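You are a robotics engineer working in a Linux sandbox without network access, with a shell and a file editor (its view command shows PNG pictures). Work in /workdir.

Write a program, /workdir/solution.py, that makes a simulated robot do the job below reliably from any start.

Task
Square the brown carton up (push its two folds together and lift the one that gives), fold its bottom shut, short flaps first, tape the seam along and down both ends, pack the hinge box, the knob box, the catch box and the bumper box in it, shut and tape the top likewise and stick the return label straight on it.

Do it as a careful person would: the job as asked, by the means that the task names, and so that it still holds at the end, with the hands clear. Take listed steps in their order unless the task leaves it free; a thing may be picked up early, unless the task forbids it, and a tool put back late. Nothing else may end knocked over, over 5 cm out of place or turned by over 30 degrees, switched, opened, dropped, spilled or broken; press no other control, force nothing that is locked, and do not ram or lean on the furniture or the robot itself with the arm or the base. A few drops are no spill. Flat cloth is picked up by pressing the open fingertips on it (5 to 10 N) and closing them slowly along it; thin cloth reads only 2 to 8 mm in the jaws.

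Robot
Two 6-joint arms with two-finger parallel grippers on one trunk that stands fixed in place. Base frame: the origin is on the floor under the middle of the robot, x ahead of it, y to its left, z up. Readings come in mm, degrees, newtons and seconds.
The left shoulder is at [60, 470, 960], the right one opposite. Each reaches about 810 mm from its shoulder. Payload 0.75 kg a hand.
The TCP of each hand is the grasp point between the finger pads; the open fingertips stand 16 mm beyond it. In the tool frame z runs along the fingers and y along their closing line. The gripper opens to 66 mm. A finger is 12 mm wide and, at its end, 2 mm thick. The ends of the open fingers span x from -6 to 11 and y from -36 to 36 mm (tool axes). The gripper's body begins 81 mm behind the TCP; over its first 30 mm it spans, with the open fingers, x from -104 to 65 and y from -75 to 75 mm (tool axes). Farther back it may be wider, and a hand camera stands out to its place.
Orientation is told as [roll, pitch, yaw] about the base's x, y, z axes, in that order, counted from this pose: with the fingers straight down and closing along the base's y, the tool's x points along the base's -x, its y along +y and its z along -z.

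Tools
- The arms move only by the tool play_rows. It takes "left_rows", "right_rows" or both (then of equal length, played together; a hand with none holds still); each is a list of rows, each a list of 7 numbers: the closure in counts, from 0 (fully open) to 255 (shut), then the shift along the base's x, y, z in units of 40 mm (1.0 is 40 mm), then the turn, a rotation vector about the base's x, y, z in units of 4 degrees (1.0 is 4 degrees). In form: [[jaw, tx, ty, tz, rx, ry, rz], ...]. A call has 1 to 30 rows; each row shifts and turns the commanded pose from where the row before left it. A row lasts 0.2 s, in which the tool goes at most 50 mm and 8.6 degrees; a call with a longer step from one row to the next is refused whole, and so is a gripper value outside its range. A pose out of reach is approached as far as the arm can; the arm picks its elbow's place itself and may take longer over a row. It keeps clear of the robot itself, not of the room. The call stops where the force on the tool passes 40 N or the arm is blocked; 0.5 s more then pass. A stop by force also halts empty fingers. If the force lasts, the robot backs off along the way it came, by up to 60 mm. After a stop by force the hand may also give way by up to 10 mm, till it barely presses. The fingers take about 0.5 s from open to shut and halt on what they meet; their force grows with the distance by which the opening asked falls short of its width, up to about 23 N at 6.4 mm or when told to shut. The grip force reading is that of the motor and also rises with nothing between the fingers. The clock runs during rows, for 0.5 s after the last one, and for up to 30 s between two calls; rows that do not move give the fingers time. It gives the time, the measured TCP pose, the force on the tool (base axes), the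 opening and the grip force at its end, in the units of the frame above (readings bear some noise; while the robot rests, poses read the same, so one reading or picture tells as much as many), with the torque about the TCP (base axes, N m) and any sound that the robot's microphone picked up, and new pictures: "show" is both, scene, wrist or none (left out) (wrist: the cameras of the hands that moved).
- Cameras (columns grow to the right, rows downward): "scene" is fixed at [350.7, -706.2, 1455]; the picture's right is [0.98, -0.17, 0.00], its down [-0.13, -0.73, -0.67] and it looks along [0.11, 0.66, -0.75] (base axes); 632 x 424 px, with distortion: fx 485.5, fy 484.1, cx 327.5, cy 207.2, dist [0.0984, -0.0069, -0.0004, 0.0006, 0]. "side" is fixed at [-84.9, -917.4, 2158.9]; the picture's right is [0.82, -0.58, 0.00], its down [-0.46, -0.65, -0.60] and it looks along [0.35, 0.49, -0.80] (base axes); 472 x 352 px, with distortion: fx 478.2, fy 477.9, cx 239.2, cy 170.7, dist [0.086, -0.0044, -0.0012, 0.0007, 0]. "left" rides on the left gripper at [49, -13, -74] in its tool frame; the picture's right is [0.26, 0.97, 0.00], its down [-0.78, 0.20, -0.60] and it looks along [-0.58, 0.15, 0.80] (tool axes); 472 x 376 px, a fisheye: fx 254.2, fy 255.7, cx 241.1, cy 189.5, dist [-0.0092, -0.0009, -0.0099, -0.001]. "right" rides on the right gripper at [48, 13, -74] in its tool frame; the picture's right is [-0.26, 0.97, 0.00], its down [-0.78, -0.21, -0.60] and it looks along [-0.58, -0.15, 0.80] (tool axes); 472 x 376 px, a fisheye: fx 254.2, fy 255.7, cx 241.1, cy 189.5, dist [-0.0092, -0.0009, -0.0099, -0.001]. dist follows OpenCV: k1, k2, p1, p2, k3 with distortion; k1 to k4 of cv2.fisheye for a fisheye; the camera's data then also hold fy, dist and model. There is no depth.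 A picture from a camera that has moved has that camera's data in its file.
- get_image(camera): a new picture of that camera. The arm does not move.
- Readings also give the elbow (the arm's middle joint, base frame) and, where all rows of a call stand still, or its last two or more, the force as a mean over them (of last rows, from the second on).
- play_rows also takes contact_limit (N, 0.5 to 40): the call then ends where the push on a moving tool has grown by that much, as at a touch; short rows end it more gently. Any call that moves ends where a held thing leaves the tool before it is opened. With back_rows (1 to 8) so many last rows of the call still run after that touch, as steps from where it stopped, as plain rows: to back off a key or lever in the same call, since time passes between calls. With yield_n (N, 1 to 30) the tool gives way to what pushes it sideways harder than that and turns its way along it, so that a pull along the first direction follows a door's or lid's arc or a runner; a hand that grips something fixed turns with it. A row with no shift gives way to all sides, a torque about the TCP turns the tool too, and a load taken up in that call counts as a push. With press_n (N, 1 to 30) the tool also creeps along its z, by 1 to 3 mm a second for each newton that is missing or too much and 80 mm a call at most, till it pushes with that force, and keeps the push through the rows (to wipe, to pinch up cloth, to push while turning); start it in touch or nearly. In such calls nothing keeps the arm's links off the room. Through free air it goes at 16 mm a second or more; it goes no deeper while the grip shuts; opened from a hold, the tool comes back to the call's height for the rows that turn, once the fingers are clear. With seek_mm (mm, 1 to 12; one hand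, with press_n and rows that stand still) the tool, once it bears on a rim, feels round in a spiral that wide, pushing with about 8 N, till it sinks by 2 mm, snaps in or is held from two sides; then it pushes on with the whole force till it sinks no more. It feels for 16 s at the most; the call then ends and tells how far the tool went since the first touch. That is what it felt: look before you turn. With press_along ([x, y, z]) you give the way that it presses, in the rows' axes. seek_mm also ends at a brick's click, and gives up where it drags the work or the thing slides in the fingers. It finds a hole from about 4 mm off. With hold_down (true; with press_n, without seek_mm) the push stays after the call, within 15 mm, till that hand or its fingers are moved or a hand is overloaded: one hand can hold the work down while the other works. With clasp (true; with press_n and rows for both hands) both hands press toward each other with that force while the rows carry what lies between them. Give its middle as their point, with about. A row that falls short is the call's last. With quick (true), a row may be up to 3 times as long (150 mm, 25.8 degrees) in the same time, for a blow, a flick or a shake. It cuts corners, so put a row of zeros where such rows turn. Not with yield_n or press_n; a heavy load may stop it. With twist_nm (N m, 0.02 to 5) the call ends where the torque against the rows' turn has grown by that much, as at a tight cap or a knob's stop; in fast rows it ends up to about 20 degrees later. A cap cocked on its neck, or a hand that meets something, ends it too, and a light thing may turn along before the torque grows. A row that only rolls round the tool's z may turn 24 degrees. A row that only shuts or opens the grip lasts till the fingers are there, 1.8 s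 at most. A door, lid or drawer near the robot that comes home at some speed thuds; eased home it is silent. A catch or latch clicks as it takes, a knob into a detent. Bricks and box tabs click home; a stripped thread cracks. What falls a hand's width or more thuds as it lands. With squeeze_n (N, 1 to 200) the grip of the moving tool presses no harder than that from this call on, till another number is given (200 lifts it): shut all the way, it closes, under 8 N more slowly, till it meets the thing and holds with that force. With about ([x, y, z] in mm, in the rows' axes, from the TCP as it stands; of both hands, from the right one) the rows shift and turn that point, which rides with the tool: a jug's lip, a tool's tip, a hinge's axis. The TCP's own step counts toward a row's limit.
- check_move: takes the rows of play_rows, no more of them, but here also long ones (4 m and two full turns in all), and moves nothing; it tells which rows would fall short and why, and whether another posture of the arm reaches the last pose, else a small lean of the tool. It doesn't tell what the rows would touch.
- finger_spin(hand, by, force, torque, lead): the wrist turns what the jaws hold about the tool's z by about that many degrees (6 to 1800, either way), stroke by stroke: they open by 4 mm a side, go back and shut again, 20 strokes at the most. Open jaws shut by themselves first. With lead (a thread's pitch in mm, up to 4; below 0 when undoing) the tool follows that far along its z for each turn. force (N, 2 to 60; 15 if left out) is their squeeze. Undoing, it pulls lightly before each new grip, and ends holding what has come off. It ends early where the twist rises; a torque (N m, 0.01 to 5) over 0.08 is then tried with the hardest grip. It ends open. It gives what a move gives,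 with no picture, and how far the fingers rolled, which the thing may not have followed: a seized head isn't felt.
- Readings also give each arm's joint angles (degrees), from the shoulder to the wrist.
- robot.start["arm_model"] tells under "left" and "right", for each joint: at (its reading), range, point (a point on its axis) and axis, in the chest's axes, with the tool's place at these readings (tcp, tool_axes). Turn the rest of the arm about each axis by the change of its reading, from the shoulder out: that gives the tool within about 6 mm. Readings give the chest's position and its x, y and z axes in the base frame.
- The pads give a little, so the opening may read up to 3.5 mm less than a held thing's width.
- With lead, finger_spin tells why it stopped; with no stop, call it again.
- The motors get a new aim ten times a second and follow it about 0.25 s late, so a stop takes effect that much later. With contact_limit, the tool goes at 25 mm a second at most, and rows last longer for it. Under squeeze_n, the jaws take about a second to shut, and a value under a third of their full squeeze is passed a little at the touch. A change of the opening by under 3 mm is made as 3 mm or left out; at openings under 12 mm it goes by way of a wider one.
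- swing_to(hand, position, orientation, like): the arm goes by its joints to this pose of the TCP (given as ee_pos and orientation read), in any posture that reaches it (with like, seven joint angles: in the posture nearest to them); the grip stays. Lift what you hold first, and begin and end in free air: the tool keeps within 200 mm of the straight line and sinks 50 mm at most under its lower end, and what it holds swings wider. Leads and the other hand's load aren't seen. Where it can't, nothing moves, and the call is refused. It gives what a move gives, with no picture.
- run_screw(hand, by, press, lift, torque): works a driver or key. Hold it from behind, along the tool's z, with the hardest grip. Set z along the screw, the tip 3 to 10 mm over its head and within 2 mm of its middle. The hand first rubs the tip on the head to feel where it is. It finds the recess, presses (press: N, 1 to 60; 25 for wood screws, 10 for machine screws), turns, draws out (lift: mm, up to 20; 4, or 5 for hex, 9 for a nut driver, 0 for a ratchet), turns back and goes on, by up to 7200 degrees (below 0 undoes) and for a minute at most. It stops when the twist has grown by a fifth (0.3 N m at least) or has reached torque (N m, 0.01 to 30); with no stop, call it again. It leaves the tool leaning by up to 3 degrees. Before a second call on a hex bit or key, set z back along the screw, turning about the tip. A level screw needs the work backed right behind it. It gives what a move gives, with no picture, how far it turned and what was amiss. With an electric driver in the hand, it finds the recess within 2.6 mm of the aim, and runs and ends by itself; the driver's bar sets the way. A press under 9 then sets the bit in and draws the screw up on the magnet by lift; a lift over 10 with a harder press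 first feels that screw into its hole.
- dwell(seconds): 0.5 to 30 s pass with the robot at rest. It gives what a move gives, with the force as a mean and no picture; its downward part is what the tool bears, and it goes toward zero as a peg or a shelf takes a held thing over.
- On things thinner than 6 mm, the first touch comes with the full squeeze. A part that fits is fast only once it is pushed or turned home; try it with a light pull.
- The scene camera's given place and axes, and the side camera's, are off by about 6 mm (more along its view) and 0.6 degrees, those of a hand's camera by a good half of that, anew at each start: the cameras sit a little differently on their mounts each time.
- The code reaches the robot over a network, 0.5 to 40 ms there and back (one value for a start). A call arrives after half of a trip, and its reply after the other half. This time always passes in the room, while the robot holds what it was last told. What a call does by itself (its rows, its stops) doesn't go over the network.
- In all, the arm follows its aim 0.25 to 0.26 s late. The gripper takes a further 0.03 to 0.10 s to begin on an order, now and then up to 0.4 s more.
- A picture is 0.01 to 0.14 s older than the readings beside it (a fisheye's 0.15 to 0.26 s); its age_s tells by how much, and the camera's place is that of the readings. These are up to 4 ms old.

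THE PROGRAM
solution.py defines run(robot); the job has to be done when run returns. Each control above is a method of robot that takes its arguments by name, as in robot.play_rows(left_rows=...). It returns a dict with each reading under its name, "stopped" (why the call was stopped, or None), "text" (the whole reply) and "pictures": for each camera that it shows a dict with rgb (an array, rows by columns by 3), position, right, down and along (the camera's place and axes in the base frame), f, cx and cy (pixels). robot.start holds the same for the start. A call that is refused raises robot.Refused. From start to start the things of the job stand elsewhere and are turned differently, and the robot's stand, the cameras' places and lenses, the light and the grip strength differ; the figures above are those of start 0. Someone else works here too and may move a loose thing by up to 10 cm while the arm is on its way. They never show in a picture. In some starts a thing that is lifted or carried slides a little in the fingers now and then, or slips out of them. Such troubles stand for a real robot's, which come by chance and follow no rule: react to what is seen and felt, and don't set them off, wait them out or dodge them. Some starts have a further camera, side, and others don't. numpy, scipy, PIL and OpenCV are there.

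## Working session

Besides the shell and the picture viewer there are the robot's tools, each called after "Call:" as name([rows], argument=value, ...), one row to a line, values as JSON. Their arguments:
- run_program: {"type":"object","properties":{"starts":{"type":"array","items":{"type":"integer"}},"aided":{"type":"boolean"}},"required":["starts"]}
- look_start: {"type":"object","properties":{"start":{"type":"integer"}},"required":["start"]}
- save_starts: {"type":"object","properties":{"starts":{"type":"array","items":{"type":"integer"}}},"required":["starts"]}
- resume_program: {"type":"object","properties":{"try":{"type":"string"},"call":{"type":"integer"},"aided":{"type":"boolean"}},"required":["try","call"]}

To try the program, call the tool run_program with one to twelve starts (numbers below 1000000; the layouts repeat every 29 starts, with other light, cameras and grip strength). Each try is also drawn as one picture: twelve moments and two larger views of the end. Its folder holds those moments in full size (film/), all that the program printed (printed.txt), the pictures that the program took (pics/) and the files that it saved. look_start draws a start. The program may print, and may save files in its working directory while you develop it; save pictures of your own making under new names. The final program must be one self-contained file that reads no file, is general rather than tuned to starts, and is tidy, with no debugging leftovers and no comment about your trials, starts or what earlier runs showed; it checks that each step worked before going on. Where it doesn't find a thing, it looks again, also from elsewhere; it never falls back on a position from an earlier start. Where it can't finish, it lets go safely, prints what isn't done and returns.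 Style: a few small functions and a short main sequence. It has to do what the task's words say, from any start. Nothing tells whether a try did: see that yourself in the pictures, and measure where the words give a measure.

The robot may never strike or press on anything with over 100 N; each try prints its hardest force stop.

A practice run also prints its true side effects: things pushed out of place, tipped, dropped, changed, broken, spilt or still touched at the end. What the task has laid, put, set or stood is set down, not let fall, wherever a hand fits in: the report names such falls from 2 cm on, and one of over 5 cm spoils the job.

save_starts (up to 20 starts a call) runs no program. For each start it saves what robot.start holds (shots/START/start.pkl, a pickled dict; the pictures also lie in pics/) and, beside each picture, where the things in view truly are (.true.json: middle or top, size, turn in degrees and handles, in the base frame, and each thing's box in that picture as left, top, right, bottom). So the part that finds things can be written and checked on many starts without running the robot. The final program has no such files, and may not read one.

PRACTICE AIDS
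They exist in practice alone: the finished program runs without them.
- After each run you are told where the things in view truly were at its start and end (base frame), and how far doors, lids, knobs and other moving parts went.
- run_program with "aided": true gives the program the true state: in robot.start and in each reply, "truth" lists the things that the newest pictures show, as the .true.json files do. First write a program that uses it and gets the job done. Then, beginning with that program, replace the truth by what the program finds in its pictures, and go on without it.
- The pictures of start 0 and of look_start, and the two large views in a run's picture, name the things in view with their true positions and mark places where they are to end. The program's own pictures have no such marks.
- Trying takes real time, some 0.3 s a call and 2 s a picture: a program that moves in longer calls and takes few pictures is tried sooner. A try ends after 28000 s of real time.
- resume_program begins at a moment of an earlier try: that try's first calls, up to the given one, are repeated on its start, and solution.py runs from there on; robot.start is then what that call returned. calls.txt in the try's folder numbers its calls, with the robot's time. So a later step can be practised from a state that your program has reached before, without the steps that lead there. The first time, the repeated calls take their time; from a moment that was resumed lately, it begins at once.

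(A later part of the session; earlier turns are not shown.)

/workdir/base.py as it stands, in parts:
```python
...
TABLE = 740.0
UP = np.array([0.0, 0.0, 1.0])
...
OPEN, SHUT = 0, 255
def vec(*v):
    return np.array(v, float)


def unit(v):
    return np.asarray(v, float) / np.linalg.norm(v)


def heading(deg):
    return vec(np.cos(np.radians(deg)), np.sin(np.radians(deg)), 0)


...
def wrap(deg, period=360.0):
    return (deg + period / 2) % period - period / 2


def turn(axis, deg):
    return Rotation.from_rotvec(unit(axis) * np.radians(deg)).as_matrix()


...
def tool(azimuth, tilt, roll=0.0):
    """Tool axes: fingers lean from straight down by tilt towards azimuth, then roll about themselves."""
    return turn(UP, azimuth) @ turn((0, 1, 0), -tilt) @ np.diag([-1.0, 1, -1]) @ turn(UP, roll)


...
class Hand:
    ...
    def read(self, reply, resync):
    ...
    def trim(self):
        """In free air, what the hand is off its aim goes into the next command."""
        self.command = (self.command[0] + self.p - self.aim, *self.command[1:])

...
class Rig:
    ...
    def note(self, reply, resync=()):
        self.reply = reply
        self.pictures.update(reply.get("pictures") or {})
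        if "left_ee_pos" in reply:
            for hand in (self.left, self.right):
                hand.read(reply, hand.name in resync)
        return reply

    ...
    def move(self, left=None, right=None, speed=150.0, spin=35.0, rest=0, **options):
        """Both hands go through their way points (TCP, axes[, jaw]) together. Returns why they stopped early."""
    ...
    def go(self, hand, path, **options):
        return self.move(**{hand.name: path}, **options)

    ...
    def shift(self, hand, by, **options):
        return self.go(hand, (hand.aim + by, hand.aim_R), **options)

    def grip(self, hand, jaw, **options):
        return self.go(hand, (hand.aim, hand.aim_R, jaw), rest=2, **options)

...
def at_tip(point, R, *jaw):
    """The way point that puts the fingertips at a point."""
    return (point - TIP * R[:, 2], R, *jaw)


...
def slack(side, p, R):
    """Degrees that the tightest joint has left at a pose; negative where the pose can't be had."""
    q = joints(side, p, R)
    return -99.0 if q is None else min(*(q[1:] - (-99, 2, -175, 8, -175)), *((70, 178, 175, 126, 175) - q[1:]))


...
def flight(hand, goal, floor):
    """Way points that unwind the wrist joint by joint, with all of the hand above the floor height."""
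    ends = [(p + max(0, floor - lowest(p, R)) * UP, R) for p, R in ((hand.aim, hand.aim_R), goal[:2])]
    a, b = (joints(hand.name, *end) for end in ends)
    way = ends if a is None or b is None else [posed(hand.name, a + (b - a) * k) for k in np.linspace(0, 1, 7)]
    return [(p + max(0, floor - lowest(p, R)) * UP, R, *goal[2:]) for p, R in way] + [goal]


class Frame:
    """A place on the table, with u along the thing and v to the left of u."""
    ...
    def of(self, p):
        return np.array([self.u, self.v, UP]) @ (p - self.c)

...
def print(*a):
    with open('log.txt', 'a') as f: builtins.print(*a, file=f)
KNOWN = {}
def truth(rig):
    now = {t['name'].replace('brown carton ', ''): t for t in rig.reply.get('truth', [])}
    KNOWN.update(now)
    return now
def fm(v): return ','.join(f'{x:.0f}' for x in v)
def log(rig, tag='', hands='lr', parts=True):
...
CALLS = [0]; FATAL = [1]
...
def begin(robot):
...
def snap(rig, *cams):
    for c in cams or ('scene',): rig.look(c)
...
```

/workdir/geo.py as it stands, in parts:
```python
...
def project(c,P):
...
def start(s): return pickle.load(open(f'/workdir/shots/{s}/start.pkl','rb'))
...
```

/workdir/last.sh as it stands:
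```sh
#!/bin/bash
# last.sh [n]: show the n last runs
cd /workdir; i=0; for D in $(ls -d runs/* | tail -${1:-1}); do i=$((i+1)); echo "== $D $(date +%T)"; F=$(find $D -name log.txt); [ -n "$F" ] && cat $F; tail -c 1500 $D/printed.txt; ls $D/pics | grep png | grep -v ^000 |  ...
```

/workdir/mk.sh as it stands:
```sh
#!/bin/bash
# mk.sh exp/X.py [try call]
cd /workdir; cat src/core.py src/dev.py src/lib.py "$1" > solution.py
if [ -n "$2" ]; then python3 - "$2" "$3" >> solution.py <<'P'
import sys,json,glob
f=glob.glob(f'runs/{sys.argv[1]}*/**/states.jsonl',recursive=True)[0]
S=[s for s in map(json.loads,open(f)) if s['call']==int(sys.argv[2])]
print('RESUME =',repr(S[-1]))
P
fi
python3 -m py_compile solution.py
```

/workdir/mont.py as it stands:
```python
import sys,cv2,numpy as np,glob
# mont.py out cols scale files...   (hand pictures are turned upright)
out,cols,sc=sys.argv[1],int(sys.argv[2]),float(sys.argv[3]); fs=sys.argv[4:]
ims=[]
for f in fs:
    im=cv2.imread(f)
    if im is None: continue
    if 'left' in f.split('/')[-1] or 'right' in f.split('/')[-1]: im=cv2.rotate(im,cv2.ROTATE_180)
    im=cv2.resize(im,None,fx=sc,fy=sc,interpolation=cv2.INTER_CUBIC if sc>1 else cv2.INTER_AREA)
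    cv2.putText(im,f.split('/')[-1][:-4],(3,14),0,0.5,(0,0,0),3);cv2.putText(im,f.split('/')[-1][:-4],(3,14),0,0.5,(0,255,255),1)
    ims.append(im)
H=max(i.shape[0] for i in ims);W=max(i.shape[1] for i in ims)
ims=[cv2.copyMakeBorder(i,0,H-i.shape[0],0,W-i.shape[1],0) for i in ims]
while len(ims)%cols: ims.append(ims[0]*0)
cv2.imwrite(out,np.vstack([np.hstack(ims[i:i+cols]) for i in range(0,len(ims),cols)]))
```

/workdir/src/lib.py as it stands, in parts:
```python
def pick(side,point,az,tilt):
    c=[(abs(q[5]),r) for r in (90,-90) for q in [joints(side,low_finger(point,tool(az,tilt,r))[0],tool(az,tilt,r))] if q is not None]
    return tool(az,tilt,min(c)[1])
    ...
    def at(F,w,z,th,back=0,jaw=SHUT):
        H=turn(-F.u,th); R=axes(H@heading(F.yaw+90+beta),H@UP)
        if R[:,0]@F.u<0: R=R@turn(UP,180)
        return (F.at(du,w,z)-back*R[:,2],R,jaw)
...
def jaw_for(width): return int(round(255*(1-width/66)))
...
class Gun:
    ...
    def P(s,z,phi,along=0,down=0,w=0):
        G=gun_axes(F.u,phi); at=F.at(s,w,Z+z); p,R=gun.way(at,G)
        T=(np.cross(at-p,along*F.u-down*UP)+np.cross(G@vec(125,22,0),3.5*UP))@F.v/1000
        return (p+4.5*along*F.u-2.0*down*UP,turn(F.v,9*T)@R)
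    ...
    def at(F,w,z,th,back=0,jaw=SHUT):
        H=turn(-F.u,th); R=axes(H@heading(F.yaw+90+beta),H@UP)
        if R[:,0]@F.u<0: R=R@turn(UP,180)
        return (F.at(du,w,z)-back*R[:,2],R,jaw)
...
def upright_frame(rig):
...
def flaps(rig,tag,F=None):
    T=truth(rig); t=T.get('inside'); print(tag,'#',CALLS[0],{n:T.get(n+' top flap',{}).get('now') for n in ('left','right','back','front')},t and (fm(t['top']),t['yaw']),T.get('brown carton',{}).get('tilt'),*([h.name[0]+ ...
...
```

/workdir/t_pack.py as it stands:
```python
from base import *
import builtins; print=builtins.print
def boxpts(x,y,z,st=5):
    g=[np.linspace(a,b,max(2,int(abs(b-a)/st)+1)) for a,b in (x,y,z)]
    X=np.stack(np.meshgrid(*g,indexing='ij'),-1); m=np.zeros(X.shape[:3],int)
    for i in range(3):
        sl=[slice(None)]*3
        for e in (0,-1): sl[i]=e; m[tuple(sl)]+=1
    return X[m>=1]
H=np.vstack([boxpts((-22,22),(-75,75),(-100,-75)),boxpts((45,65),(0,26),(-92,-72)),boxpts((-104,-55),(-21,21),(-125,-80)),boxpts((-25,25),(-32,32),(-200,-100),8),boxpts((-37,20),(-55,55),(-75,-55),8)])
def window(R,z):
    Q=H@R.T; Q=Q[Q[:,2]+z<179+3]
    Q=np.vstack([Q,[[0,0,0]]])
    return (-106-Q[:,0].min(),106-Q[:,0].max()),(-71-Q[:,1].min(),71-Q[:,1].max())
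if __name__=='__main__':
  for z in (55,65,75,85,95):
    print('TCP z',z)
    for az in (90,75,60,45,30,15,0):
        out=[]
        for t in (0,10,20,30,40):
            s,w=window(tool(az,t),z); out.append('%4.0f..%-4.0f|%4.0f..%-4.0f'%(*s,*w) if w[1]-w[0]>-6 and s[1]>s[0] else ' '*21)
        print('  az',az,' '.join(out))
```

Call:
resume_program(try="058_start6", call=123, aided=true)

```text
start 6: the program ran to its end; ended at 271 s after 5 calls; force stops 0; side effects: none; picture: runs/062_start6/film.png
truly, at the start (base frame, mm): brown carton middle [493.0, -78.0, 742.0], turned -79.0 degrees; hinge box middle [391.0, 192.0, 755.0], turned 93.0 degrees; brown carton inside top [450.0, -86.0, 818.0], turned -79.0 degrees; knob box middle [530.0, 343.0, 760.0], turned -116.0 degrees; catch box middle [477.0, 127.0, 754.0], turned 36.0 degrees; bumper box middle [597.0, 144.0, 752.0], turned -108.0 degrees; return label middle [637.0, 261.0, 815.0], turned -75.0 degrees; brown carton front bottom flap middle [406.0, -94.0, 742.0], turned to 0.0 degrees (shut 90.0, open 0.0); brown carton left bottom flap middle [404.0, -59.0, 748.0], turned to 0.0 degrees (shut 90.0, open 0.0); brown carton back bottom flap middle [434.0, -242.0, 751.0], turned to 0.0 degrees (shut 90.0, open 0.0); label feeder middle [663.0, 268.0, 777.0], turned -75.0 degrees; brown carton right bottom flap middle [444.0, -275.0, 744.0], turned to -0.0 degrees (shut 90.0, open 0.0); brown carton left wall middle [487.0, -43.0, 748.0], turned to 2.0 degrees (shut 90.0, open 0.0); brown carton back wall middle [521.0, -225.0, 751.0], turned to 178.0 degrees (shut 90.0, open 0.0); brown carton right wall middle [528.0, -260.0, 744.0], turned to 2.0 degrees (shut 90.0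, open 0.0); brown carton left top flap middle [570.0, -28.0, 748.0], turned to 0.0 degrees (shut 90.0, open 0.0)
truly, at the end (base frame, mm): brown carton middle [430.0, -99.0, 792.0], turned -72.0 degrees; hinge box middle [391.0, 192.0, 755.0], turned 93.0 degrees; brown carton inside top [357.0, -123.0, 748.0], turned -72.0 degrees; knob box middle [530.0, 343.0, 760.0], turned -116.0 degrees; catch box middle [477.0, 127.0, 754.0], turned 36.0 degrees; bumper box middle [597.0, 144.0, 752.0], turned -108.0 degrees; return label middle [637.0, 261.0, 815.0], turned -75.0 degrees; brown carton back top flap middle [277.0, -155.0, 880.0], turned to -13.7 degrees (shut 90.0, open 0.0); brown carton front top flap middle [449.0, -93.0, 876.0], turned to -31.0 degrees (shut 90.0, open 0.0); brown carton right top flap middle [392.0, -232.0, 877.0], turned to -0.0 degrees (shut 90.0, open 0.0); brown carton left top flap middle [324.0, -19.0, 877.0], turned to -0.0 degrees (shut 90.0, open 0.0); brown carton back wall middle [286.0, -152.0, 792.0], turned to 92.3 degrees (shut 90.0, open 0.0); brown carton right wall middle [392.0, -232.0, 792.0], turned to 87.7 degrees (shut 90.0, open 0.0); brown carton left wall middle [324.0, -19.0, 792.0], turned to 87.7 degrees (shut 90.0, open 0.0); brown carton back bottom flap middle [322.0, -140.0, 742.0], turned to 90.2 degrees (shut 90.0, open 0.0); brown carton right bottom flap middle [379.0, -196.0, 746.0], turned to 90.8 degrees (shut 90.0, open 0.0)
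truly, parts that move: brown carton front bottom flap turns from 90 (shut) to 0 (open) degrees: 0 at the start, 0 to 90.3 on the way, 90.3 at the end; brown carton left bottom flap turns from 90 (shut) to 0 (open) degrees: 0 at the start, 0 to 91.6 on the way, 91.5 at the end; brown carton back bottom flap turns from 90 (shut) to 0 (open) degrees: 0 at the start, 0 to 90.2 on the way, 90.2 at the end; brown carton right bottom flap turns from 90 (shut) to 0 (open) degrees: -0 at the start, -0 to 90.9 on the way, 90.8 at the end; brown carton left wall turns from 90 (shut) to 0 (open) degrees: 2 at the start, 2 to 87.7 on the way, 87.7 at the end; brown carton back wall turns from 90 (shut) to 0 (open) degrees: 178 at the start, 92.3 to 178 on the way, 92.3 at the end; brown carton right wall turns from 90 (shut) to 0 (open) degrees: 2 at the start, 2 to 87.7 on the way, 87.7 at the end; brown carton left top flap turns from 90 (shut) to 0 (open) degrees: 0 at the start, 0 to 0 on the way, -0 at the end
```

```bash
cd /workdir && ./last.sh | cut -c1-220
```

```text
== runs/062_start6 21:46:17
[390. -86. 740.] -51.54038582819662
touch # 125 {'left': -0.0, 'right': -0.0, 'back': -14.3, 'front': -7.6} None 90 l 3,62,167 F -10,-4,8 r 0,-69,163 F -1,9,3
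out # 126 {'left': -0.0, 'right': -0.0, 'back': -21.8, 'front': -49.8} None 96 l 4,112,130 F -6,-1,1 r 1,-114,133 F -0,2,1
off # 128 {'left': -0.0, 'right': -0.0, 'back': -13.7, 'front': -31.0} ('357,-123,748', -72.0) 90 l 1,84,211 F 2,-0,-3 r -0,-83,213 F -1,0,-3
164_right 164_scene 166_left 166_right 167_left 167_right 167_scene 169_left 169_right 169_scene 
```

```bash
cd /workdir && cat >> src/lib.py <<'E'
def hold_wall(rig,F,z=103,s=0):
    R=rig.right; RR=pick('right',F.at(s,-74,z),F.yaw+90,4)
    rig.move(right=flight(R,(F.at(s,-79,z+110),RR,OPEN),TABLE+z+100),speed=200,spin=42); R.trim()
    rig.move(right=(F.at(s,-74,z+9),RR),speed=100); rig.grip(R,SHUT)
def free_wall(rig):
    R=rig.right; rig.grip(R,128); rig.shift(R,-105*R.aim_R[:,2])
def bend_out(rig,F,z=103,hold=6):
    L=rig.left; W=lambda w,up,a: at_tip(F.at(0,w,z+up),turn(F.u,-a)@tool(F.yaw,32),SHUT)
    print([slack('left',*W(*w)[:2]) for w in ((52,100,10),(52,60,10),(105,48,20),(130,10,25))])
    rig.move(left=flight(L,W(52,100,10),TABLE+z+100),speed=200,spin=42); L.trim()
    hold_wall(rig,F,z); flaps(rig,'pinched',F)
    rig.move(left=[W(52,62,10),W(80,58,10)],speed=60,show='wrist'); flaps(rig,'touch',F)
    rig.move(left=[W(112,44,18),W(132,18,25),W(135,0,25)],speed=50,show='both'); flaps(rig,'out',F)
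    rig.note(rig.robot.dwell(seconds=hold))
    rig.move(left=[W(120,40,25),W(95,110,20)],speed=100,show='both'); flaps(rig,'off',F)
def bend_back(rig,F,z=103):
    L=rig.left; W=lambda w,up,a: at_tip(F.at(0,w,z+up),turn(F.u,-a)@tool(F.yaw,32),SHUT)
    rig.move(left=[W(160,90,10),W(160,30,10)],speed=100)
    for w,up in ((115,45),(85,55),(65,58),(45,58)):
        rig.move(left=[W(w,up,10)],speed=50,show='both',rest=8); flaps(rig,'in',F)
        rig.move(left=[W(w+40,up-5,10)],speed=80,show='both'); flaps(rig,'  rest',F)
E
cat > exp/p1.py <<'E'
def run(robot):
    rig=begin(robot); L,R=rig.left,rig.right
    F=upright_frame(rig); print(F.c,F.yaw)
    bend_out(rig,F); bend_back(rig,F)
E
./mk.sh exp/p1.py 058_start6 123
```

```text
(no output)
```

Call:
resume_program(try="058_start6", call=123, aided=true)

```text
start 6: the program ran to its end; ended at 297 s after 17 calls; force stops 0; side effects: return carton back is still touched; return carton back top is still touched; picture: runs/063_start6/film.png
truly, at the start (base frame, mm): brown carton middle [493.0, -78.0, 742.0], turned -79.0 degrees; hinge box middle [391.0, 192.0, 755.0], turned 93.0 degrees; brown carton inside top [450.0, -86.0, 818.0], turned -79.0 degrees; knob box middle [530.0, 343.0, 760.0], turned -116.0 degrees; catch box middle [477.0, 127.0, 754.0], turned 36.0 degrees; bumper box middle [597.0, 144.0, 752.0], turned -108.0 degrees; return label middle [637.0, 261.0, 815.0], turned -75.0 degrees; brown carton front bottom flap middle [406.0, -94.0, 742.0], turned to 0.0 degrees (shut 90.0, open 0.0); brown carton left bottom flap middle [404.0, -59.0, 748.0], turned to 0.0 degrees (shut 90.0, open 0.0); brown carton back bottom flap middle [434.0, -242.0, 751.0], turned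 to 0.0 degrees (shut 90.0, open 0.0); label feeder middle [663.0, 268.0, 777.0], turned -75.0 degrees; brown carton right bottom flap middle [444.0, -275.0, 744.0], turned to -0.0 degrees (shut 90.0, open 0.0); brown carton left wall middle [487.0, -43.0, 748.0], turned to 2.0 degrees (shut 90.0, open 0.0); brown carton back wall middle [521.0, -225.0, 751.0], turned to 178.0 degrees (shut 90.0, open 0.0); brown carton right wall middle [528.0, -260.0, 744.0], turned to 2.0 degrees (shut 90.0, open 0.0); brown carton left top flap middle [570.0, -28.0, 748.0], turned to 0.0 degrees (shut 90.0, open 0.0)
truly, at the end (base frame, mm): brown carton middle [460.0, -52.0, 793.0], turned -58.0 degrees; hinge box middle [391.0, 192.0, 755.0], turned 93.0 degrees; brown carton inside top [394.0, -92.0, 748.0], turned -58.0 degrees; knob box middle [530.0, 343.0, 760.0], turned -116.0 degrees; catch box middle [477.0, 127.0, 754.0], turned 36.0 degrees; bumper box middle [597.0, 144.0, 752.0], turned -108.0 degrees; return label middle [637.0, 261.0, 815.0], turned -75.0 degrees; brown carton back top flap middle [332.0, -137.0, 881.0], turned to 0.2 degrees (shut 90.0, open 0.0); brown carton front top flap middle [456.0, -54.0, 882.0], turned to 5.0 degrees (shut 90.0, open 0.0); brown carton back wall middle [332.0, -137.0, 792.0], turned to 92.3 degrees (shut 90.0, open 0.0); brown carton back bottom flap middle [365.0, -117.0, 742.0], turned to 90.1 degrees (shut 90.0, open 0.0); brown carton left top flap middle [337.0, 1.0, 878.0], turned to -0.0 degrees (shut 90.0, open 0.0); brown carton right top flap middle [454.0, -190.0, 878.0], turned to -0.0 degrees (shut 90.0, open 0.0); brown carton right wall middle [454.0, -190.0, 793.0], turned to 87.7 degrees (shut 90.0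, open 0.0); brown carton right bottom flap middle [433.0, -158.0, 747.0], turned to 90.9 degrees (shut 90.0, open 0.0); brown carton left bottom flap middle [358.0, -31.0, 747.0], turned to 91.7 degrees (shut 90.0, open 0.0)
truly, parts that move: brown carton front bottom flap turns from 90 (shut) to 0 (open) degrees: 0 at the start, 0 to 0 on the way, 0 at the end; brown carton left bottom flap turns from 90 (shut) to 0 (open) degrees: 0 at the start, 0 to 91.7 on the way, 91.7 at the end; brown carton back bottom flap turns from 90 (shut) to 0 (open) degrees: 0 at the start, 0 to 90.3 on the way, 90.1 at the end; brown carton right bottom flap turns from 90 (shut) to 0 (open) degrees: -0 at the start, -0 to 90.9 on the way, 90.9 at the end; brown carton left wall turns from 90 (shut) to 0 (open) degrees: 2 at the start, 2 to 87.7 on the way, 87.7 at the end; brown carton back wall turns from 90 (shut) to 0 (open) degrees: 178 at the start, 92.3 to 178 on the way, 92.3 at the end; brown carton right wall turns from 90 (shut) to 0 (open) degrees: 2 at the start, 2 to 87.7 on the way, 87.7 at the end; brown carton left top flap turns from 90 (shut) to 0 (open) degrees: 0 at the start, 0 to 0 on the way, -0 at the end
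```

```bash
cd /workdir && ./last.sh | cut -c1-220
```

```text
== runs/063_start6 21:50:20
[390. -86. 740.] -51.54038582819662
[np.float64(32.71304001931067), np.float64(30.93597961852157), np.float64(28.350129126680855), np.float64(23.472489559468045)]
pinched # 127 {'left': -0.0, 'right': -0.0, 'back': 0.5, 'front': 0.5} None 90 l -1,53,199 F -3,1,1 r 1,-74,95 F -0,-1,5
touch # 128 {'left': -0.0, 'right': -0.0, 'back': 0.4, 'front': -3.8} ('394,-91,748', -58.0) 90 l 2,70,164 F -1,-2,3 r 1,-73,95 F -0,1,3
out # 129 {'left': -0.0, 'right': -0.0, 'back': 0.3, 'front': -79.2} ('394,-91,748', -58.0) 90 l 5,127,114 F 2,-1,6 r 1,-73,95 F -0,-1,5
off # 131 {'left': -0.0, 'right': -0.0, 'back': 0.3, 'front': -46.5} ('394,-91,748', -58.0) 90 l 2,96,213 F 2,1,-3 r 1,-73,95 F 0,-1,6
in # 133 {'left': -0.0, 'right': -0.0, 'back': 0.3, 'front': -32.3} ('394,-91,748', -58.0) 90 l 0,129,151 F 9,4,0 r 1,-73,95 F 0,-2,5
  rest # 134 {'left': -0.0, 'right': -0.0, 'back': 0.3, 'front': -36.6} ('394,-91,748', -58.0) 90 l 1,159,144 F -8,-2,-0 r 1,-73,95 F 0,-1,5
in # 135 {'left': -0.0, 'right': -0.0, 'back': 0.3, 'front': -11.1} ('395,-92,748', -59.0) 90 l 0,103,162 F 6,4,2 r 1,-73,95 F -0,-0,6
  rest # 136 {'left': -0.0, 'right': -0.0, 'back': 0.3, 'front': -26.9} ('395,-92,748', -59.0) 90 l 2,127,155 F -9,-1,-1 r 1,-73,95 F 0,-1,5
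in # 137 {'left': -0.0, 'right': -0.0, 'back': 0.3, 'front': 8.0} ('395,-92,748', -59.0) 90 l 1,77,165 F 7,2,-1 r 1,-74,95 F 1,-2,6
  rest # 138 {'left': -0.0, 'right': -0.0, 'back': 0.3, 'front': -7.1} ('394,-92,748', -59.0) 90 l 4,107,157 F -9,-1,-0 r 1,-74,95 F -1,-1,6
in # 139 {'left': -0.0, 'right': -0.0, 'back': 0.3, 'front': 21.3} ('394,-92,748', -58.0) 90 l 2,58,163 F 6,4,-1 r 1,-74,95 F 1,-2,7
  rest # 140 {'left': -0.0, 'right': -0.0, 'back': 0.2, 'front': 5.0} ('394,-92,748', -58.0) 90 l 2,88,159 F -2,0,2 r 1,-74,95 F -1,-1,5
164_right 164_scene 169_left 170_left 170_scene 172_left 172_scene 174_left 174_scene 175_left 175_scene 176_left 176_scene 177_left 177_scene 178_left 178_scene 179_left 179_scene 180_left 180_scene 181_left 181_scene 
```

```bash
cd /workdir && cat src/core.py src/dev.py src/lib.py > base.py && cat > t_pack2.py <<'E'
from t_pack import *
def margins(R,p,far=46):
    Q=H@R.T+p; low=Q[Q[:,2]<182]
    ends=(low[:,0].min()+106,106-low[:,0].max()); near=low[:,1].min()+71
    a=np.radians(far); d=Q[:,1:]-(71,103); along=d@(np.sin(a),np.cos(a)); out=d@(np.cos(a),-np.sin(a))
    m=np.where(Q[:,2]<103,71-Q[:,1],np.where(along<80,-out,99)).min()
    return np.round([*ends,near,m,Q[:,2].min()])
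for t in (10,15,20,25,30):
    for w in (20,28,36): print('place tilt',t,'w',w,margins(tool(90,t),vec(0,w,36)))
for t in (10,15,20):
  for lam in (20,25,30,35):
    R=turn((0,1,0),-lam)@tool(90,t); print('push tilt',t,'lean',lam,margins(R,vec(58,20,17)-16*R[:,2]))
E
python3 t_pack2.py
```

```text
place tilt 10 w 20 [31. 31. 11. -5. 87.]
place tilt 10 w 28 [ 31.  31.  19. -10.  87.]
place tilt 10 w 36 [ 31.  31.  27. -16.  87.]
place tilt 15 w 20 [31. 31.  4.  7. 84.]
place tilt 15 w 28 [31. 31. 12.  1. 84.]
place tilt 15 w 36 [31. 31. 20. -4. 84.]
place tilt 20 w 20 [31. 31. -2. 18. 81.]
place tilt 20 w 28 [31. 31.  6. 12. 81.]
place tilt 20 w 36 [31. 31. 14.  7. 81.]
place tilt 25 w 20 [31. 31. -7. 29. 74.]
place tilt 25 w 28 [31. 31.  1. 23. 74.]
place tilt 25 w 36 [31. 31.  9. 18. 74.]
place tilt 30 w 20 [ 31.  31. -18.  40.  66.]
place tilt 30 w 28 [ 31.  31. -10.  34.  66.]
place tilt 30 w 36 [31. 31. -2. 29. 66.]
push tilt 10 lean 20 [ 53.   7.   8. -15.  61.]
push tilt 10 lean 25 [ 46.  16.   8. -19.  54.]
push tilt 10 lean 30 [ 32.  26.   8. -24.  47.]
push tilt 10 lean 35 [ 13.  36.   8. -35.  40.]
push tilt 15 lean 20 [53.  6.  0. -3. 58.]
push tilt 15 lean 25 [46. 15.  0. -7. 51.]
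push tilt 15 lean 30 [ 32.  24.   0. -12.  44.]
push tilt 15 lean 35 [ 14.  34.   0. -25.  37.]
push tilt 20 lean 20 [54.  4. -7.  8. 54.]
push tilt 20 lean 25 [47. 13. -7.  4. 48.]
push tilt 20 lean 30 [32. 22. -7. -1. 41.]
push tilt 20 lean 35 [16. 31. -7. -6. 35.]
```

```bash
cd /workdir && cat >> src/lib.py <<'E'
SIZE={'hinge':(92,50,30),'knob':(78,52,40),'catch':(70,44,28),'bumper':(60,40,24)}
def boxpose(rig,n):
    truth(rig); t=KNOWN[n+' box']; return vec(*t['centre']),t['yaw']
def hold_pose(n,c,az,tilt,off=0,lean=0,floor=0):
    R=turn(heading(az),lean)@tool(az,tilt); return at_tip(vec(*c[:2],TABLE+floor+SIZE[n][2]-17)+(off+5*np.sin(np.radians(tilt))/0.35)*heading(az),R)
def back(w,d,*jaw): return (w[0]-d*unit(w[1][:,2]-UP),w[1],*jaw)
def tellbox(rig,n,tag,F=None):
    t=truth(rig).get(n+' box'); print('  ',tag,'#',CALLS[0],n,t and (fm(F.of(vec(*t['centre']))) if F else fm(t['centre']),round(wrap(t['yaw']-(F.yaw+90 if F else 0),180)),t['tilt']),'w %.1f %.1f'%(rig.left.width,rig.right.width))
def grab(rig,h,n,w):
    rig.move(**{h.name:flight(h,back(w,70,OPEN),TABLE+110)},speed=200,spin=42); h.trim()
    rig.go(h,w,speed=80); rig.grip(h,SHUT); rig.go(h,back(w,80),speed=120,show='wrist'); tellbox(rig,n,'lifted')
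def transfer(rig,n,spot,yaw):
    L=rig.left; c,a=boxpose(rig,n)
    best=max((min(slack('left',*hold_pose(n,c,a+f,t,0,l)),slack('left',*hold_pose(n,spot,yaw+g,t,0,l)),20)-0.3*abs(t)-abs(l)-0.02*abs(wrap(a+f-yaw-g))-0.02*abs(wrap(a+f+45)),f,g,t,l) for f in (0,180) for g in (0,180) for t in (0,12,24,36) for l in (0,-12,12))
    _,f,g,t,l=best; print('transfer',n,best)
    grab(rig,L,n,hold_pose(n,c,a+f,t,0,l)); w=hold_pose(n,spot,yaw+g,t,0,l)
    rig.move(left=flight(L,back(w,70),TABLE+110),speed=200,spin=42); L.trim()
    rig.move(left=back(w,-2),speed=80); rig.grip(L,OPEN); rig.move(left=back(w,90),show='wrist'); tellbox(rig,n,'set')
    rig.move(left=flight(L,(vec(370,340,950),tool(-30,10)),TABLE+130),speed=250,spin=42)
def pack(rig,n,s,push=None):
    R=rig.right; c,a=boxpose(rig,n); a=wrap(a-60,180)+60; off={'hinge':18,'knob':16,'catch':9,'bumper':6}[n]
    grab(rig,R,n,hold_pose(n,c,a,24,off))
    rig.move(right=(R.aim+(TABLE+250-R.aim[2])*UP,R.aim_R))
    F=upright_frame(rig); W=lambda s,up=0: hold_pose(n,F.at(s,31-off,0),F.yaw+90,20,off,0,7.5+up)
    rig.move(right=W(s[0],190),show='wrist'); R.trim(); tellbox(rig,n,'over',F)
    t=truth(rig).get(n+' box'); d=F.of(vec(*t['centre']))-vec(s[0],31-off,190+7.5+SIZE[n][2]/2) if t else vec(0,0,0)
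    F=Frame(*F.at(-d[0],-d[1],0)[:2],F.yaw)
    rig.move(right=[W(s[0],100-d[2]),W(s[0],30-d[2])],speed=100,show='wrist'); tellbox(rig,n,'in',F); flaps(rig,'  ',F)
    rig.move(right=[W(s[0],2-d[2]),W(s[-1],2-d[2]),W(s[-1],-2-d[2])],speed=50,show='wrist'); tellbox(rig,n,'down',F)
    rig.grip(R,jaw_for(SIZE[n][1]+10)); rig.move(right=W(s[-1],30-d[2]),speed=80,show='wrist'); tellbox(rig,n,'free',F)
    if push:
        g=np.sign(push); P=lambda s,z,lean: at_tip(F.at(s,27,z-d[2]),turn(F.v,-g*lean)@tool(F.yaw+90,19),SHUT)
        rig.grip(R,SHUT)
        rig.move(right=[P(-g*8,52,0),P(-g*8,17,5),P(g*25,17,20),P(push,17,25)],speed=70,show='wrist'); tellbox(rig,n,'pushed',F); flaps(rig,'  ',F)
        rig.move(right=[P(g*20,25,15),P(0,60,0)],speed=100)
    rig.move(right=W(0,190),show='wrist'); tellbox(rig,n,'out',F); flaps(rig,'  ',F)
    rig.move(right=(vec(380,-200,1010),tool(40,20)),speed=200)
E
cat > exp/p2.py <<'E'
def run(robot):
    rig=begin(robot); L,R=rig.left,rig.right
    free_wall(rig); rig.move(right=(vec(380,-200,1010),tool(40,20)),speed=200,show='both'); truth(rig)
    transfer(rig,'hinge',vec(370,290,0),0)
    for n,s,p in (('catch',[26],62),('bumper',[-26],-66),('hinge',[-10,-31],None),('knob',[27,16],None)):
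        transfer(rig,n,vec(350,130,0),64); pack(rig,n,s,p)
    snap(rig,'scene','right'); F=upright_frame(rig)
    for n in SIZE: tellbox(rig,n,'end',F)
E
./mk.sh exp/p2.py 063_start6 131
```

```text
(no output)
```

Call:
resume_program(try="063_start6", call=131, aided=true)

```text
start 6: the program ran to its end; ended at 324 s after 23 calls; force stops 1, the hardest at 40 N; side effects: return catch is still touched; picture: runs/064_start6/film.png
truly, at the start (base frame, mm): brown carton middle [493.0, -78.0, 742.0], turned -79.0 degrees; hinge box middle [391.0, 192.0, 755.0], turned 93.0 degrees; brown carton inside top [450.0, -86.0, 818.0], turned -79.0 degrees; knob box middle [530.0, 343.0, 760.0], turned -116.0 degrees; catch box middle [477.0, 127.0, 754.0], turned 36.0 degrees; bumper box middle [597.0, 144.0, 752.0], turned -108.0 degrees; return label middle [637.0, 261.0, 815.0], turned -75.0 degrees; brown carton front bottom flap middle [406.0, -94.0, 742.0], turned to 0.0 degrees (shut 90.0, open 0.0); brown carton left bottom flap middle [404.0, -59.0, 748.0], turned to 0.0 degrees (shut 90.0, open 0.0); brown carton back bottom flap middle [434.0, -242.0, 751.0], turned to 0.0 degrees (shut 90.0, open 0.0); label feeder middle [663.0, 268.0, 777.0], turned -75.0 degrees; brown carton right bottom flap middle [444.0, -275.0, 744.0], turned to -0.0 degrees (shut 90.0, open 0.0); brown carton left wall middle [487.0, -43.0, 748.0], turned to 2.0 degrees (shut 90.0, open 0.0); brown carton back wall middle [521.0, -225.0, 751.0], turned to 178.0 degrees (shut 90.0, open 0.0); brown carton right wall middle [528.0, -260.0, 744.0], turned to 2.0 degrees (shut 90.0, open 0.0); brown carton left top flap middle [570.0, -28.0, 748.0],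 turned to 0.0 degrees (shut 90.0, open 0.0)
truly, at the end (base frame, mm): brown carton middle [470.0, -35.0, 854.0], turned -54.0 degrees; hinge box middle [368.0, 289.0, 755.0], turned 180.0 degrees; brown carton inside top [551.0, -71.0, 851.0], turned -54.0 degrees; knob box middle [530.0, 343.0, 760.0], turned -116.0 degrees; catch box middle [357.0, 128.0, 754.0], turned 65.0 degrees; bumper box middle [597.0, 144.0, 752.0], turned -108.0 degrees; return label middle [637.0, 261.0, 815.0], turned -75.0 degrees; brown carton front top flap middle [391.0, -58.0, 855.0], turned to -45.8 degrees (shut 90.0, open 0.0); brown carton left wall middle [513.0, -94.0, 742.0], turned to 87.6 degrees (shut 90.0, open 0.0); brown carton left bottom flap middle [550.0, -67.0, 780.0], turned to 91.5 degrees (shut 90.0, open 0.0); brown carton left top flap middle [444.0, -144.0, 747.0], turned to 8.4 degrees (shut 90.0, open 0.0); label feeder middle [663.0, 268.0, 777.0], turned -75.0 degrees; brown carton back bottom flap middle [579.0, -99.0, 855.0], turned to 90.2 degrees (shut 90.0, open 0.0); brown carton right wall middle [518.0, -101.0, 965.0], turned to 87.6 degrees (shut 90.0, open 0.0); brown carton right top flap middle [449.0, -151.0, 965.0], turned to 0.1 degrees (shut 90.0, open 0.0); brown carton back wall middle [560.0, -160.0, 853.0], turned to 92.4 degrees (shut 90.0, open 0.0)
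truly, parts that move: brown carton front bottom flap turns from 90 (shut) to 0 (open) degrees: 0 at the start, 0 to 90.3 on the way, 90.3 at the end; brown carton left bottom flap turns from 90 (shut) to 0 (open) degrees: 0 at the start, 0 to 91.7 on the way, 91.5 at the end; brown carton back bottom flap turns from 90 (shut) to 0 (open) degrees: 0 at the start, 0 to 90.3 on the way, 90.2 at the end; brown carton right bottom flap turns from 90 (shut) to 0 (open) degrees: -0 at the start, -0 to 90.9 on the way, 90.7 at the end; brown carton left wall turns from 90 (shut) to 0 (open) degrees: 2 at the start, 2 to 87.7 on the way, 87.6 at the end; brown carton back wall turns from 90 (shut) to 0 (open) degrees: 178 at the start, 92.3 to 178 on the way, 92.4 at the end; brown carton right wall turns from 90 (shut) to 0 (open) degrees: 2 at the start, 2 to 87.7 on the way, 87.6 at the end; brown carton left top flap turns from 90 (shut) to 0 (open) degrees: 0 at the start, -1.5 to 8.4 on the way, 8.4 at the end
```

```bash
cd /workdir && ./last.sh | cut -c1-200
```

```text
== runs/064_start6 22:03:42
transfer hinge (17.42, 180, 0, 0, 0)
   lifted # 138 hinge ('391,191,833', -88, 0) w 49.8 32.7
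   set # 142 hinge ('368,289,755', 0, 0) w 65.7 32.7
transfer catch (np.float64(16.553689512227173), 0, 0, 0, 0)
   lifted # 147 catch ('479,125,832', 36, 0) w 43.3 32.7
   set # 151 catch ('352,129,754', 65, 0) w 66.1 32.7
  #154 STOP stopped in row 5 (right hand): the force on the tool passed its limit at 40 N (the readings are from after the
174_left 174_scene 177_right 177_scene 181_left 185_left 191_left 196_left 
```

```bash
cd /workdir && python3 - <<'E'
s=open('src/lib.py').read()
s=s.replace("rig.move(**{h.name:flight(h,back(w,70,OPEN),TABLE+110)},speed=200,spin=42); h.trim()","rig.move(**{h.name:flight(h,(w[0]+190*UP,w[1],OPEN),TABLE+195)+[(w[0]+60*UP,w[1])]},speed=200,spin=42); h.trim()")
s=s.replace("rig.go(h,back(w,80),speed=120,show='wrist'); tellbox(rig,n,'lifted')","rig.go(h,(w[0]+80*UP,w[1]),speed=120,show='wrist'); tellbox(rig,n,'lifted')")
open('src/lib.py','w').write(s)
E
cat > exp/p2.py <<'E'
def run(robot):
    rig=begin(robot); L,R=rig.left,rig.right
    rig.move(left=(vec(370,340,950),tool(-30,10)),speed=250)
    rig.shift(R,vec(19,-73,0),speed=80,show='scene'); flaps(rig,'dragged')
    free_wall(rig); rig.move(right=(vec(380,-200,1010),tool(40,20)),speed=200,show='both'); flaps(rig,'free')
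    transfer(rig,'hinge',vec(370,290,0),0)
    for n,s,p in (('catch',[26],62),('bumper',[-26],-66),('hinge',[-10,-31],None),('knob',[27,16],None)):
        transfer(rig,n,vec(350,85,0),62); pack(rig,n,s,p)
    snap(rig,'scene','right'); F=upright_frame(rig)
    for n in SIZE: tellbox(rig,n,'end',F)
E
./mk.sh exp/p2.py 063_start6 131
```

```text
(no output)
```

Call:
resume_program(try="063_start6", call=131, aided=true)

```text
start 6: the program ran to its end; ended at 358 s after 39 calls; force stops 0; side effects: none; picture: runs/065_start6/film.png
truly, at the start (base frame, mm): brown carton middle [493.0, -78.0, 742.0], turned -79.0 degrees; hinge box middle [391.0, 192.0, 755.0], turned 93.0 degrees; brown carton inside top [450.0, -86.0, 818.0], turned -79.0 degrees; knob box middle [530.0, 343.0, 760.0], turned -116.0 degrees; catch box middle [477.0, 127.0, 754.0], turned 36.0 degrees; bumper box middle [597.0, 144.0, 752.0], turned -108.0 degrees; return label middle [637.0, 261.0, 815.0], turned -75.0 degrees; brown carton front bottom flap middle [406.0, -94.0, 742.0], turned to 0.0 degrees (shut 90.0, open 0.0); brown carton left bottom flap middle [404.0, -59.0, 748.0], turned to 0.0 degrees (shut 90.0, open 0.0); brown carton back bottom flap middle [434.0, -242.0, 751.0], turned to 0.0 degrees (shut 90.0, open 0.0); label feeder middle [663.0, 268.0, 777.0], turned -75.0 degrees; brown carton right bottom flap middle [444.0, -275.0, 744.0], turned to -0.0 degrees (shut 90.0, open 0.0); brown carton left wall middle [487.0, -43.0, 748.0], turned to 2.0 degrees (shut 90.0, open 0.0); brown carton back wall middle [521.0, -225.0, 751.0], turned to 178.0 degrees (shut 90.0, open 0.0); brown carton right wall middle [528.0, -260.0, 744.0],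 turned to 2.0 degrees (shut 90.0, open 0.0); brown carton left top flap middle [570.0, -28.0, 748.0], turned to 0.0 degrees (shut 90.0, open 0.0)
truly, at the end (base frame, mm): brown carton middle [478.0, -122.0, 792.0], turned -58.0 degrees; hinge box middle [368.0, 289.0, 755.0], turned -180.0 degrees; brown carton inside top [412.0, -162.0, 748.0], turned -58.0 degrees; knob box middle [530.0, 343.0, 760.0], turned -116.0 degrees; catch box middle [346.0, 94.0, 754.0], turned 60.0 degrees; bumper box middle [597.0, 144.0, 752.0], turned -108.0 degrees; return label middle [637.0, 261.0, 815.0], turned -75.0 degrees; brown carton back top flap middle [350.0, -208.0, 881.0], turned to 0.3 degrees (shut 90.0, open 0.0); brown carton right top flap middle [473.0, -260.0, 877.0], turned to -0.0 degrees (shut 90.0, open 0.0); brown carton left top flap middle [355.0, -70.0, 877.0], turned to -0.0 degrees (shut 90.0, open 0.0); brown carton front top flap middle [501.0, -107.0, 869.0], turned to -46.4 degrees (shut 90.0, open 0.0); brown carton back wall middle [350.0, -208.0, 792.0], turned to 92.3 degrees (shut 90.0, open 0.0); label feeder middle [663.0, 268.0, 777.0], turned -75.0 degrees; brown carton right wall middle [473.0, -260.0, 792.0], turned to 87.7 degrees (shut 90.0, open 0.0); brown carton left wall middle [355.0, -70.0, 792.0], turned to 87.6 degrees (shut 90.0, open 0.0); brown carton back bottom flap middle [383.0, -188.0, 742.0], turned to 90.2 degrees (shut 90.0, open 0.0)
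truly, parts that move: brown carton front bottom flap turns from 90 (shut) to 0 (open) degrees: 0 at the start, 0 to 90.3 on the way, 90.3 at the end; brown carton left bottom flap turns from 90 (shut) to 0 (open) degrees: 0 at the start, 0 to 91.7 on the way, 91.6 at the end; brown carton back bottom flap turns from 90 (shut) to 0 (open) degrees: 0 at the start, 0 to 90.2 on the way, 90.2 at the end; brown carton right bottom flap turns from 90 (shut) to 0 (open) degrees: -0 at the start, -0 to 90.9 on the way, 90.9 at the end; brown carton left wall turns from 90 (shut) to 0 (open) degrees: 2 at the start, 2 to 87.7 on the way, 87.6 at the end; brown carton back wall turns from 90 (shut) to 0 (open) degrees: 178 at the start, 92.3 to 178 on the way, 92.3 at the end; brown carton right wall turns from 90 (shut) to 0 (open) degrees: 2 at the start, 2 to 87.7 on the way, 87.7 at the end; brown carton left top flap turns from 90 (shut) to 0 (open) degrees: 0 at the start, 0 to 0 on the way, -0 at the end
```

```bash
cd /workdir && ./last.sh | cut -c1-200
```

```text
== runs/065_start6 22:06:49
dragged # 133 {'left': -0.0, 'right': -0.0, 'back': 0.3, 'front': None} ('413,-162,749', -58.0) 90
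free # 136 {'left': -0.0, 'right': -0.0, 'back': 0.3, 'front': -46.4} ('412,-162,748', -58.0) 90
transfer hinge (17.42, 180, 0, 0, 0)
   lifted # 140 hinge ('389,192,833', -87, 0) w 49.4 32.7
   set # 144 hinge ('368,289,755', 0, 0) w 66.1 32.7
transfer catch (np.float64(16.593689512227172), 0, 0, 0, 0)
   lifted # 149 catch ('481,125,831', 37, 0) w 43.3 32.7
   set # 153 catch ('352,85,754', 63, 0) w 66.1 32.7
   lifted # 158 catch ('346,94,754', 60, 0) w 66.1 0.0
   over # 160 catch ('-256,79,14', 28, 0) w 66.1 0.0
   in # 161 catch ('-538,136,14', 28, 0) w 66.1 0.0
   # 161 {'left': -0.0, 'right': -0.0, 'back': 0.3, 'front': -46.4} None 90 l -731,287,192 F 2,1,-0 r 25,36,248 F 0,1,2
   down # 162 catch ('-538,136,14', 28, 0) w 66.1 0.0
   free # 164 catch ('-538,136,14', 28, 0) w 66.1 54.3
   pushed # 166 catch ('-538,136,14', 28, 0) w 66.1 0.0
   # 166 {'left': -0.0, 'right': -0.0, 'back': 0.3, 'front': -46.4} None 90 l -731,287,192 F 1,1,1 r 59,27,217 F -2,-5,-0
   out # 168 catch ('-538,136,14', 28, 0) w 66.1 0.0
   # 168 {'left': -0.0, 'right': -0.0, 'back': 0.3, 'front': -46.4} None 90 l -731,287,192 F 1,1,-0 r -2,35,211 F -0,1,2
transfer bumper (np.float64(-7.238854120386072), 0, 180, 0, 12)
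  #170 left hand out of reach, approached as far as the arm can row 14 (row 14: the arm is stretched; short by 14.0 mm and 4.0 degrees)
  FATAL ['row 14 (row 14: the arm is stretched; short by 14.0 mm and 4.0 degrees)'] [31.9, 59.0, 0.0, 14.7, -3.0, 95.4, -72.5] [40.3, 0.0, 0.0, 101.6, 0.0, 58.3, 0.1]
175_left 175_scene 177_scene 180_right 180_scene 184_left 189_left 194_left 199_left 204_right 206_right 208_right 209_right 211_right 213_right 215_right 
```

```bash
cd /workdir && python3 mont.py v/a.png 2 1 P/199_left.png P/204_right.png P/180_right.png P/180_scene.png && python3 - <<'E'
import json,glob
f=glob.glob('runs/065*/**/truth.jsonl',recursive=True)[0]
for l in open(f):
    d=json.loads(l)
    if 153<=d['call']<=158: print(d['call'],d['right_ee_pos'],d['right_orientation'],d['right_contact_force'],d['right_gripper_width'],d['right_joint angles'])
E
```

```text
153 [381.4, -199.2, 1015.6] [0.1, -20.8, 40.1] [1.5, 0.7, -0.4] 32.7 [40.0, -0.8, 0.0, 102.1, 0.2, 58.0, -0.2]
154 [381.3, -199.1, 1015.8] [0.1, -20.8, 40.1] [1.3, 1.0, -0.7] 32.7 [40.1, -0.8, 0.0, 102.1, 0.2, 58.0, -0.2]
155 [355.8, 91.0, 824.3] [-0.1, -23.7, 63.2] [0.4, 0.9, 1.2] 65.7 [62.1, 50.7, 0.0, 58.1, 0.6, 47.6, -1.5]
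156 [358.7, 98.4, 785.5] [0.4, -25.5, 62.8] [-3.2, -8.5, 18.8] 65.7 [62.1, 55.1, 0.0, 57.9, 1.0, 41.5, -1.4]
157 [361.5, 101.0, 788.5] [0.0, -26.4, 62.9] [-3.1, -6.3, 16.4] 0.0 [62.0, 55.1, 0.0, 57.5, 0.6, 41.0, -1.2]
158 [356.7, 94.5, 843.8] [0.0, -23.9, 62.8] [1.4, 2.1, -3.5] 0.0 [62.2, 50.0, 0.0, 55.6, 0.3, 50.6, -0.8]
```

View /workdir/v/a.png

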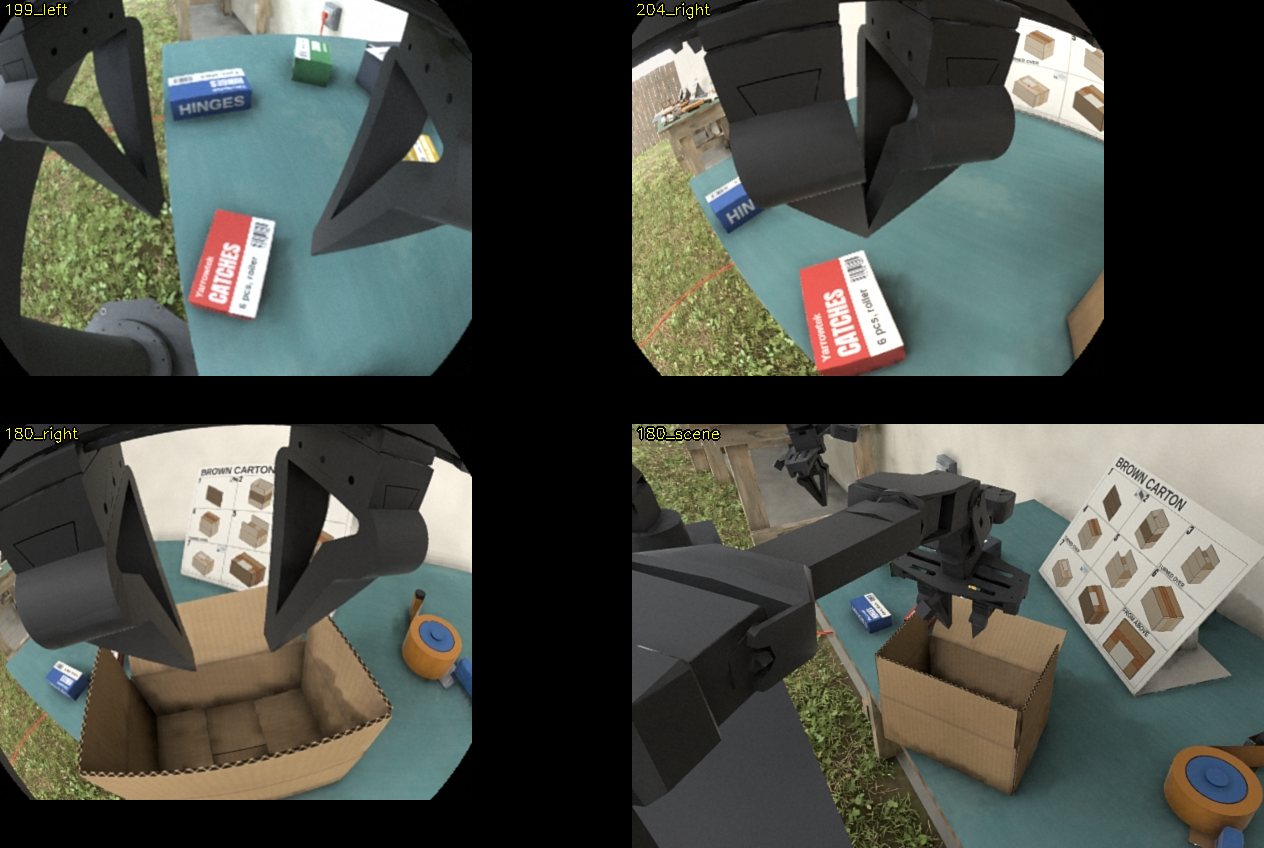

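```bash
cd /workdir && cat > t_col.py <<'E'
from geo import *
import collections
np.set_printoptions(precision=2,suppress=True,linewidth=200)
def chroma(rgb):
    l=np.log(rgb.astype(np.float32)+4); return l[...,0]-l[...,1],l[...,2]-l[...,1],l.mean(-1)
S=collections.defaultdict(list)
for s in range(29):
    st=start(s); T=truth(s)
    for cam,c in st['pictures'].items():
        a,b,l=chroma(cv2.GaussianBlur(c['rgb'],(0,0),1))
        m=(a<-0.2)&(abs(b)<0.25)
        if m.mean()<0.03: continue
        ta,tb,tl=np.median(a[m]),np.median(b[m]),np.median(l[m]); S['table'].append((ta,tb,tl))
        m=(a>0.1)&(a<0.5)&(b<-0.15)&(b>-0.7)
        if cam in('scene','side'):
            t=T.get('brown carton back wall')
            if t:
                g=np.array(t['centre'])+np.c_[np.random.uniform(-60,60,(300,2)),np.zeros(300)]; uv=project(c,g).astype(int); uv=uv[(uv>0).all(1)&(uv[:,0]<a.shape[1])&(uv[:,1]<a.shape[0])]
                v=np.c_[a[uv[:,1],uv[:,0]],b[uv[:,1],uv[:,0]],l[uv[:,1],uv[:,0]]]; v=v[v[:,0]>.1]
                if len(v)>50: S['carton'].append(np.median(v,0)); S['carton-table'].append(np.median(v,0)-(ta,tb,tl))
        if cam in('left','right'):
            m=np.zeros(a.shape,bool); m[40:120,20:60]=1; S['finger'].append((np.median(a[m]),np.median(b[m]),np.median(l[m])))
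for k,v in S.items(): v=np.array(v); print(k,len(v),np.percentile(v,[0,10,50,90,100],axis=0).T)
E
python3 t_col.py; python3 mont.py v/a.png 4 0.7 shots/{1,5,8,16}/pics/000_scene.png shots/{11,17,22,26}/pics/000_scene.png shots/{1,5,8,16}/pics/000_left.png
```

```text
table 114 [[-0.4  -0.34 -0.29 -0.23 -0.21]
 [-0.1  -0.06 -0.01  0.04  0.09]
 [ 4.21  4.35  4.71  4.92  5.09]]
carton 58 [[ 0.14  0.18  0.23  0.28  0.31]
 [-0.43 -0.38 -0.34 -0.28 -0.22]
 [ 4.4   4.45  4.63  4.94  5.08]]
carton-table 58 [[ 0.48  0.49  0.51  0.52  0.53]
 [-0.33 -0.32 -0.32 -0.31 -0.28]
 [ 0.07  0.11  0.16  0.19  0.24]]
finger 56 [[-0.42 -0.29  0.01  0.21  0.27]
 [-0.51 -0.39 -0.3   0.    0.07]
 [ 4.21  4.49  4.8   5.04  5.17]]
```

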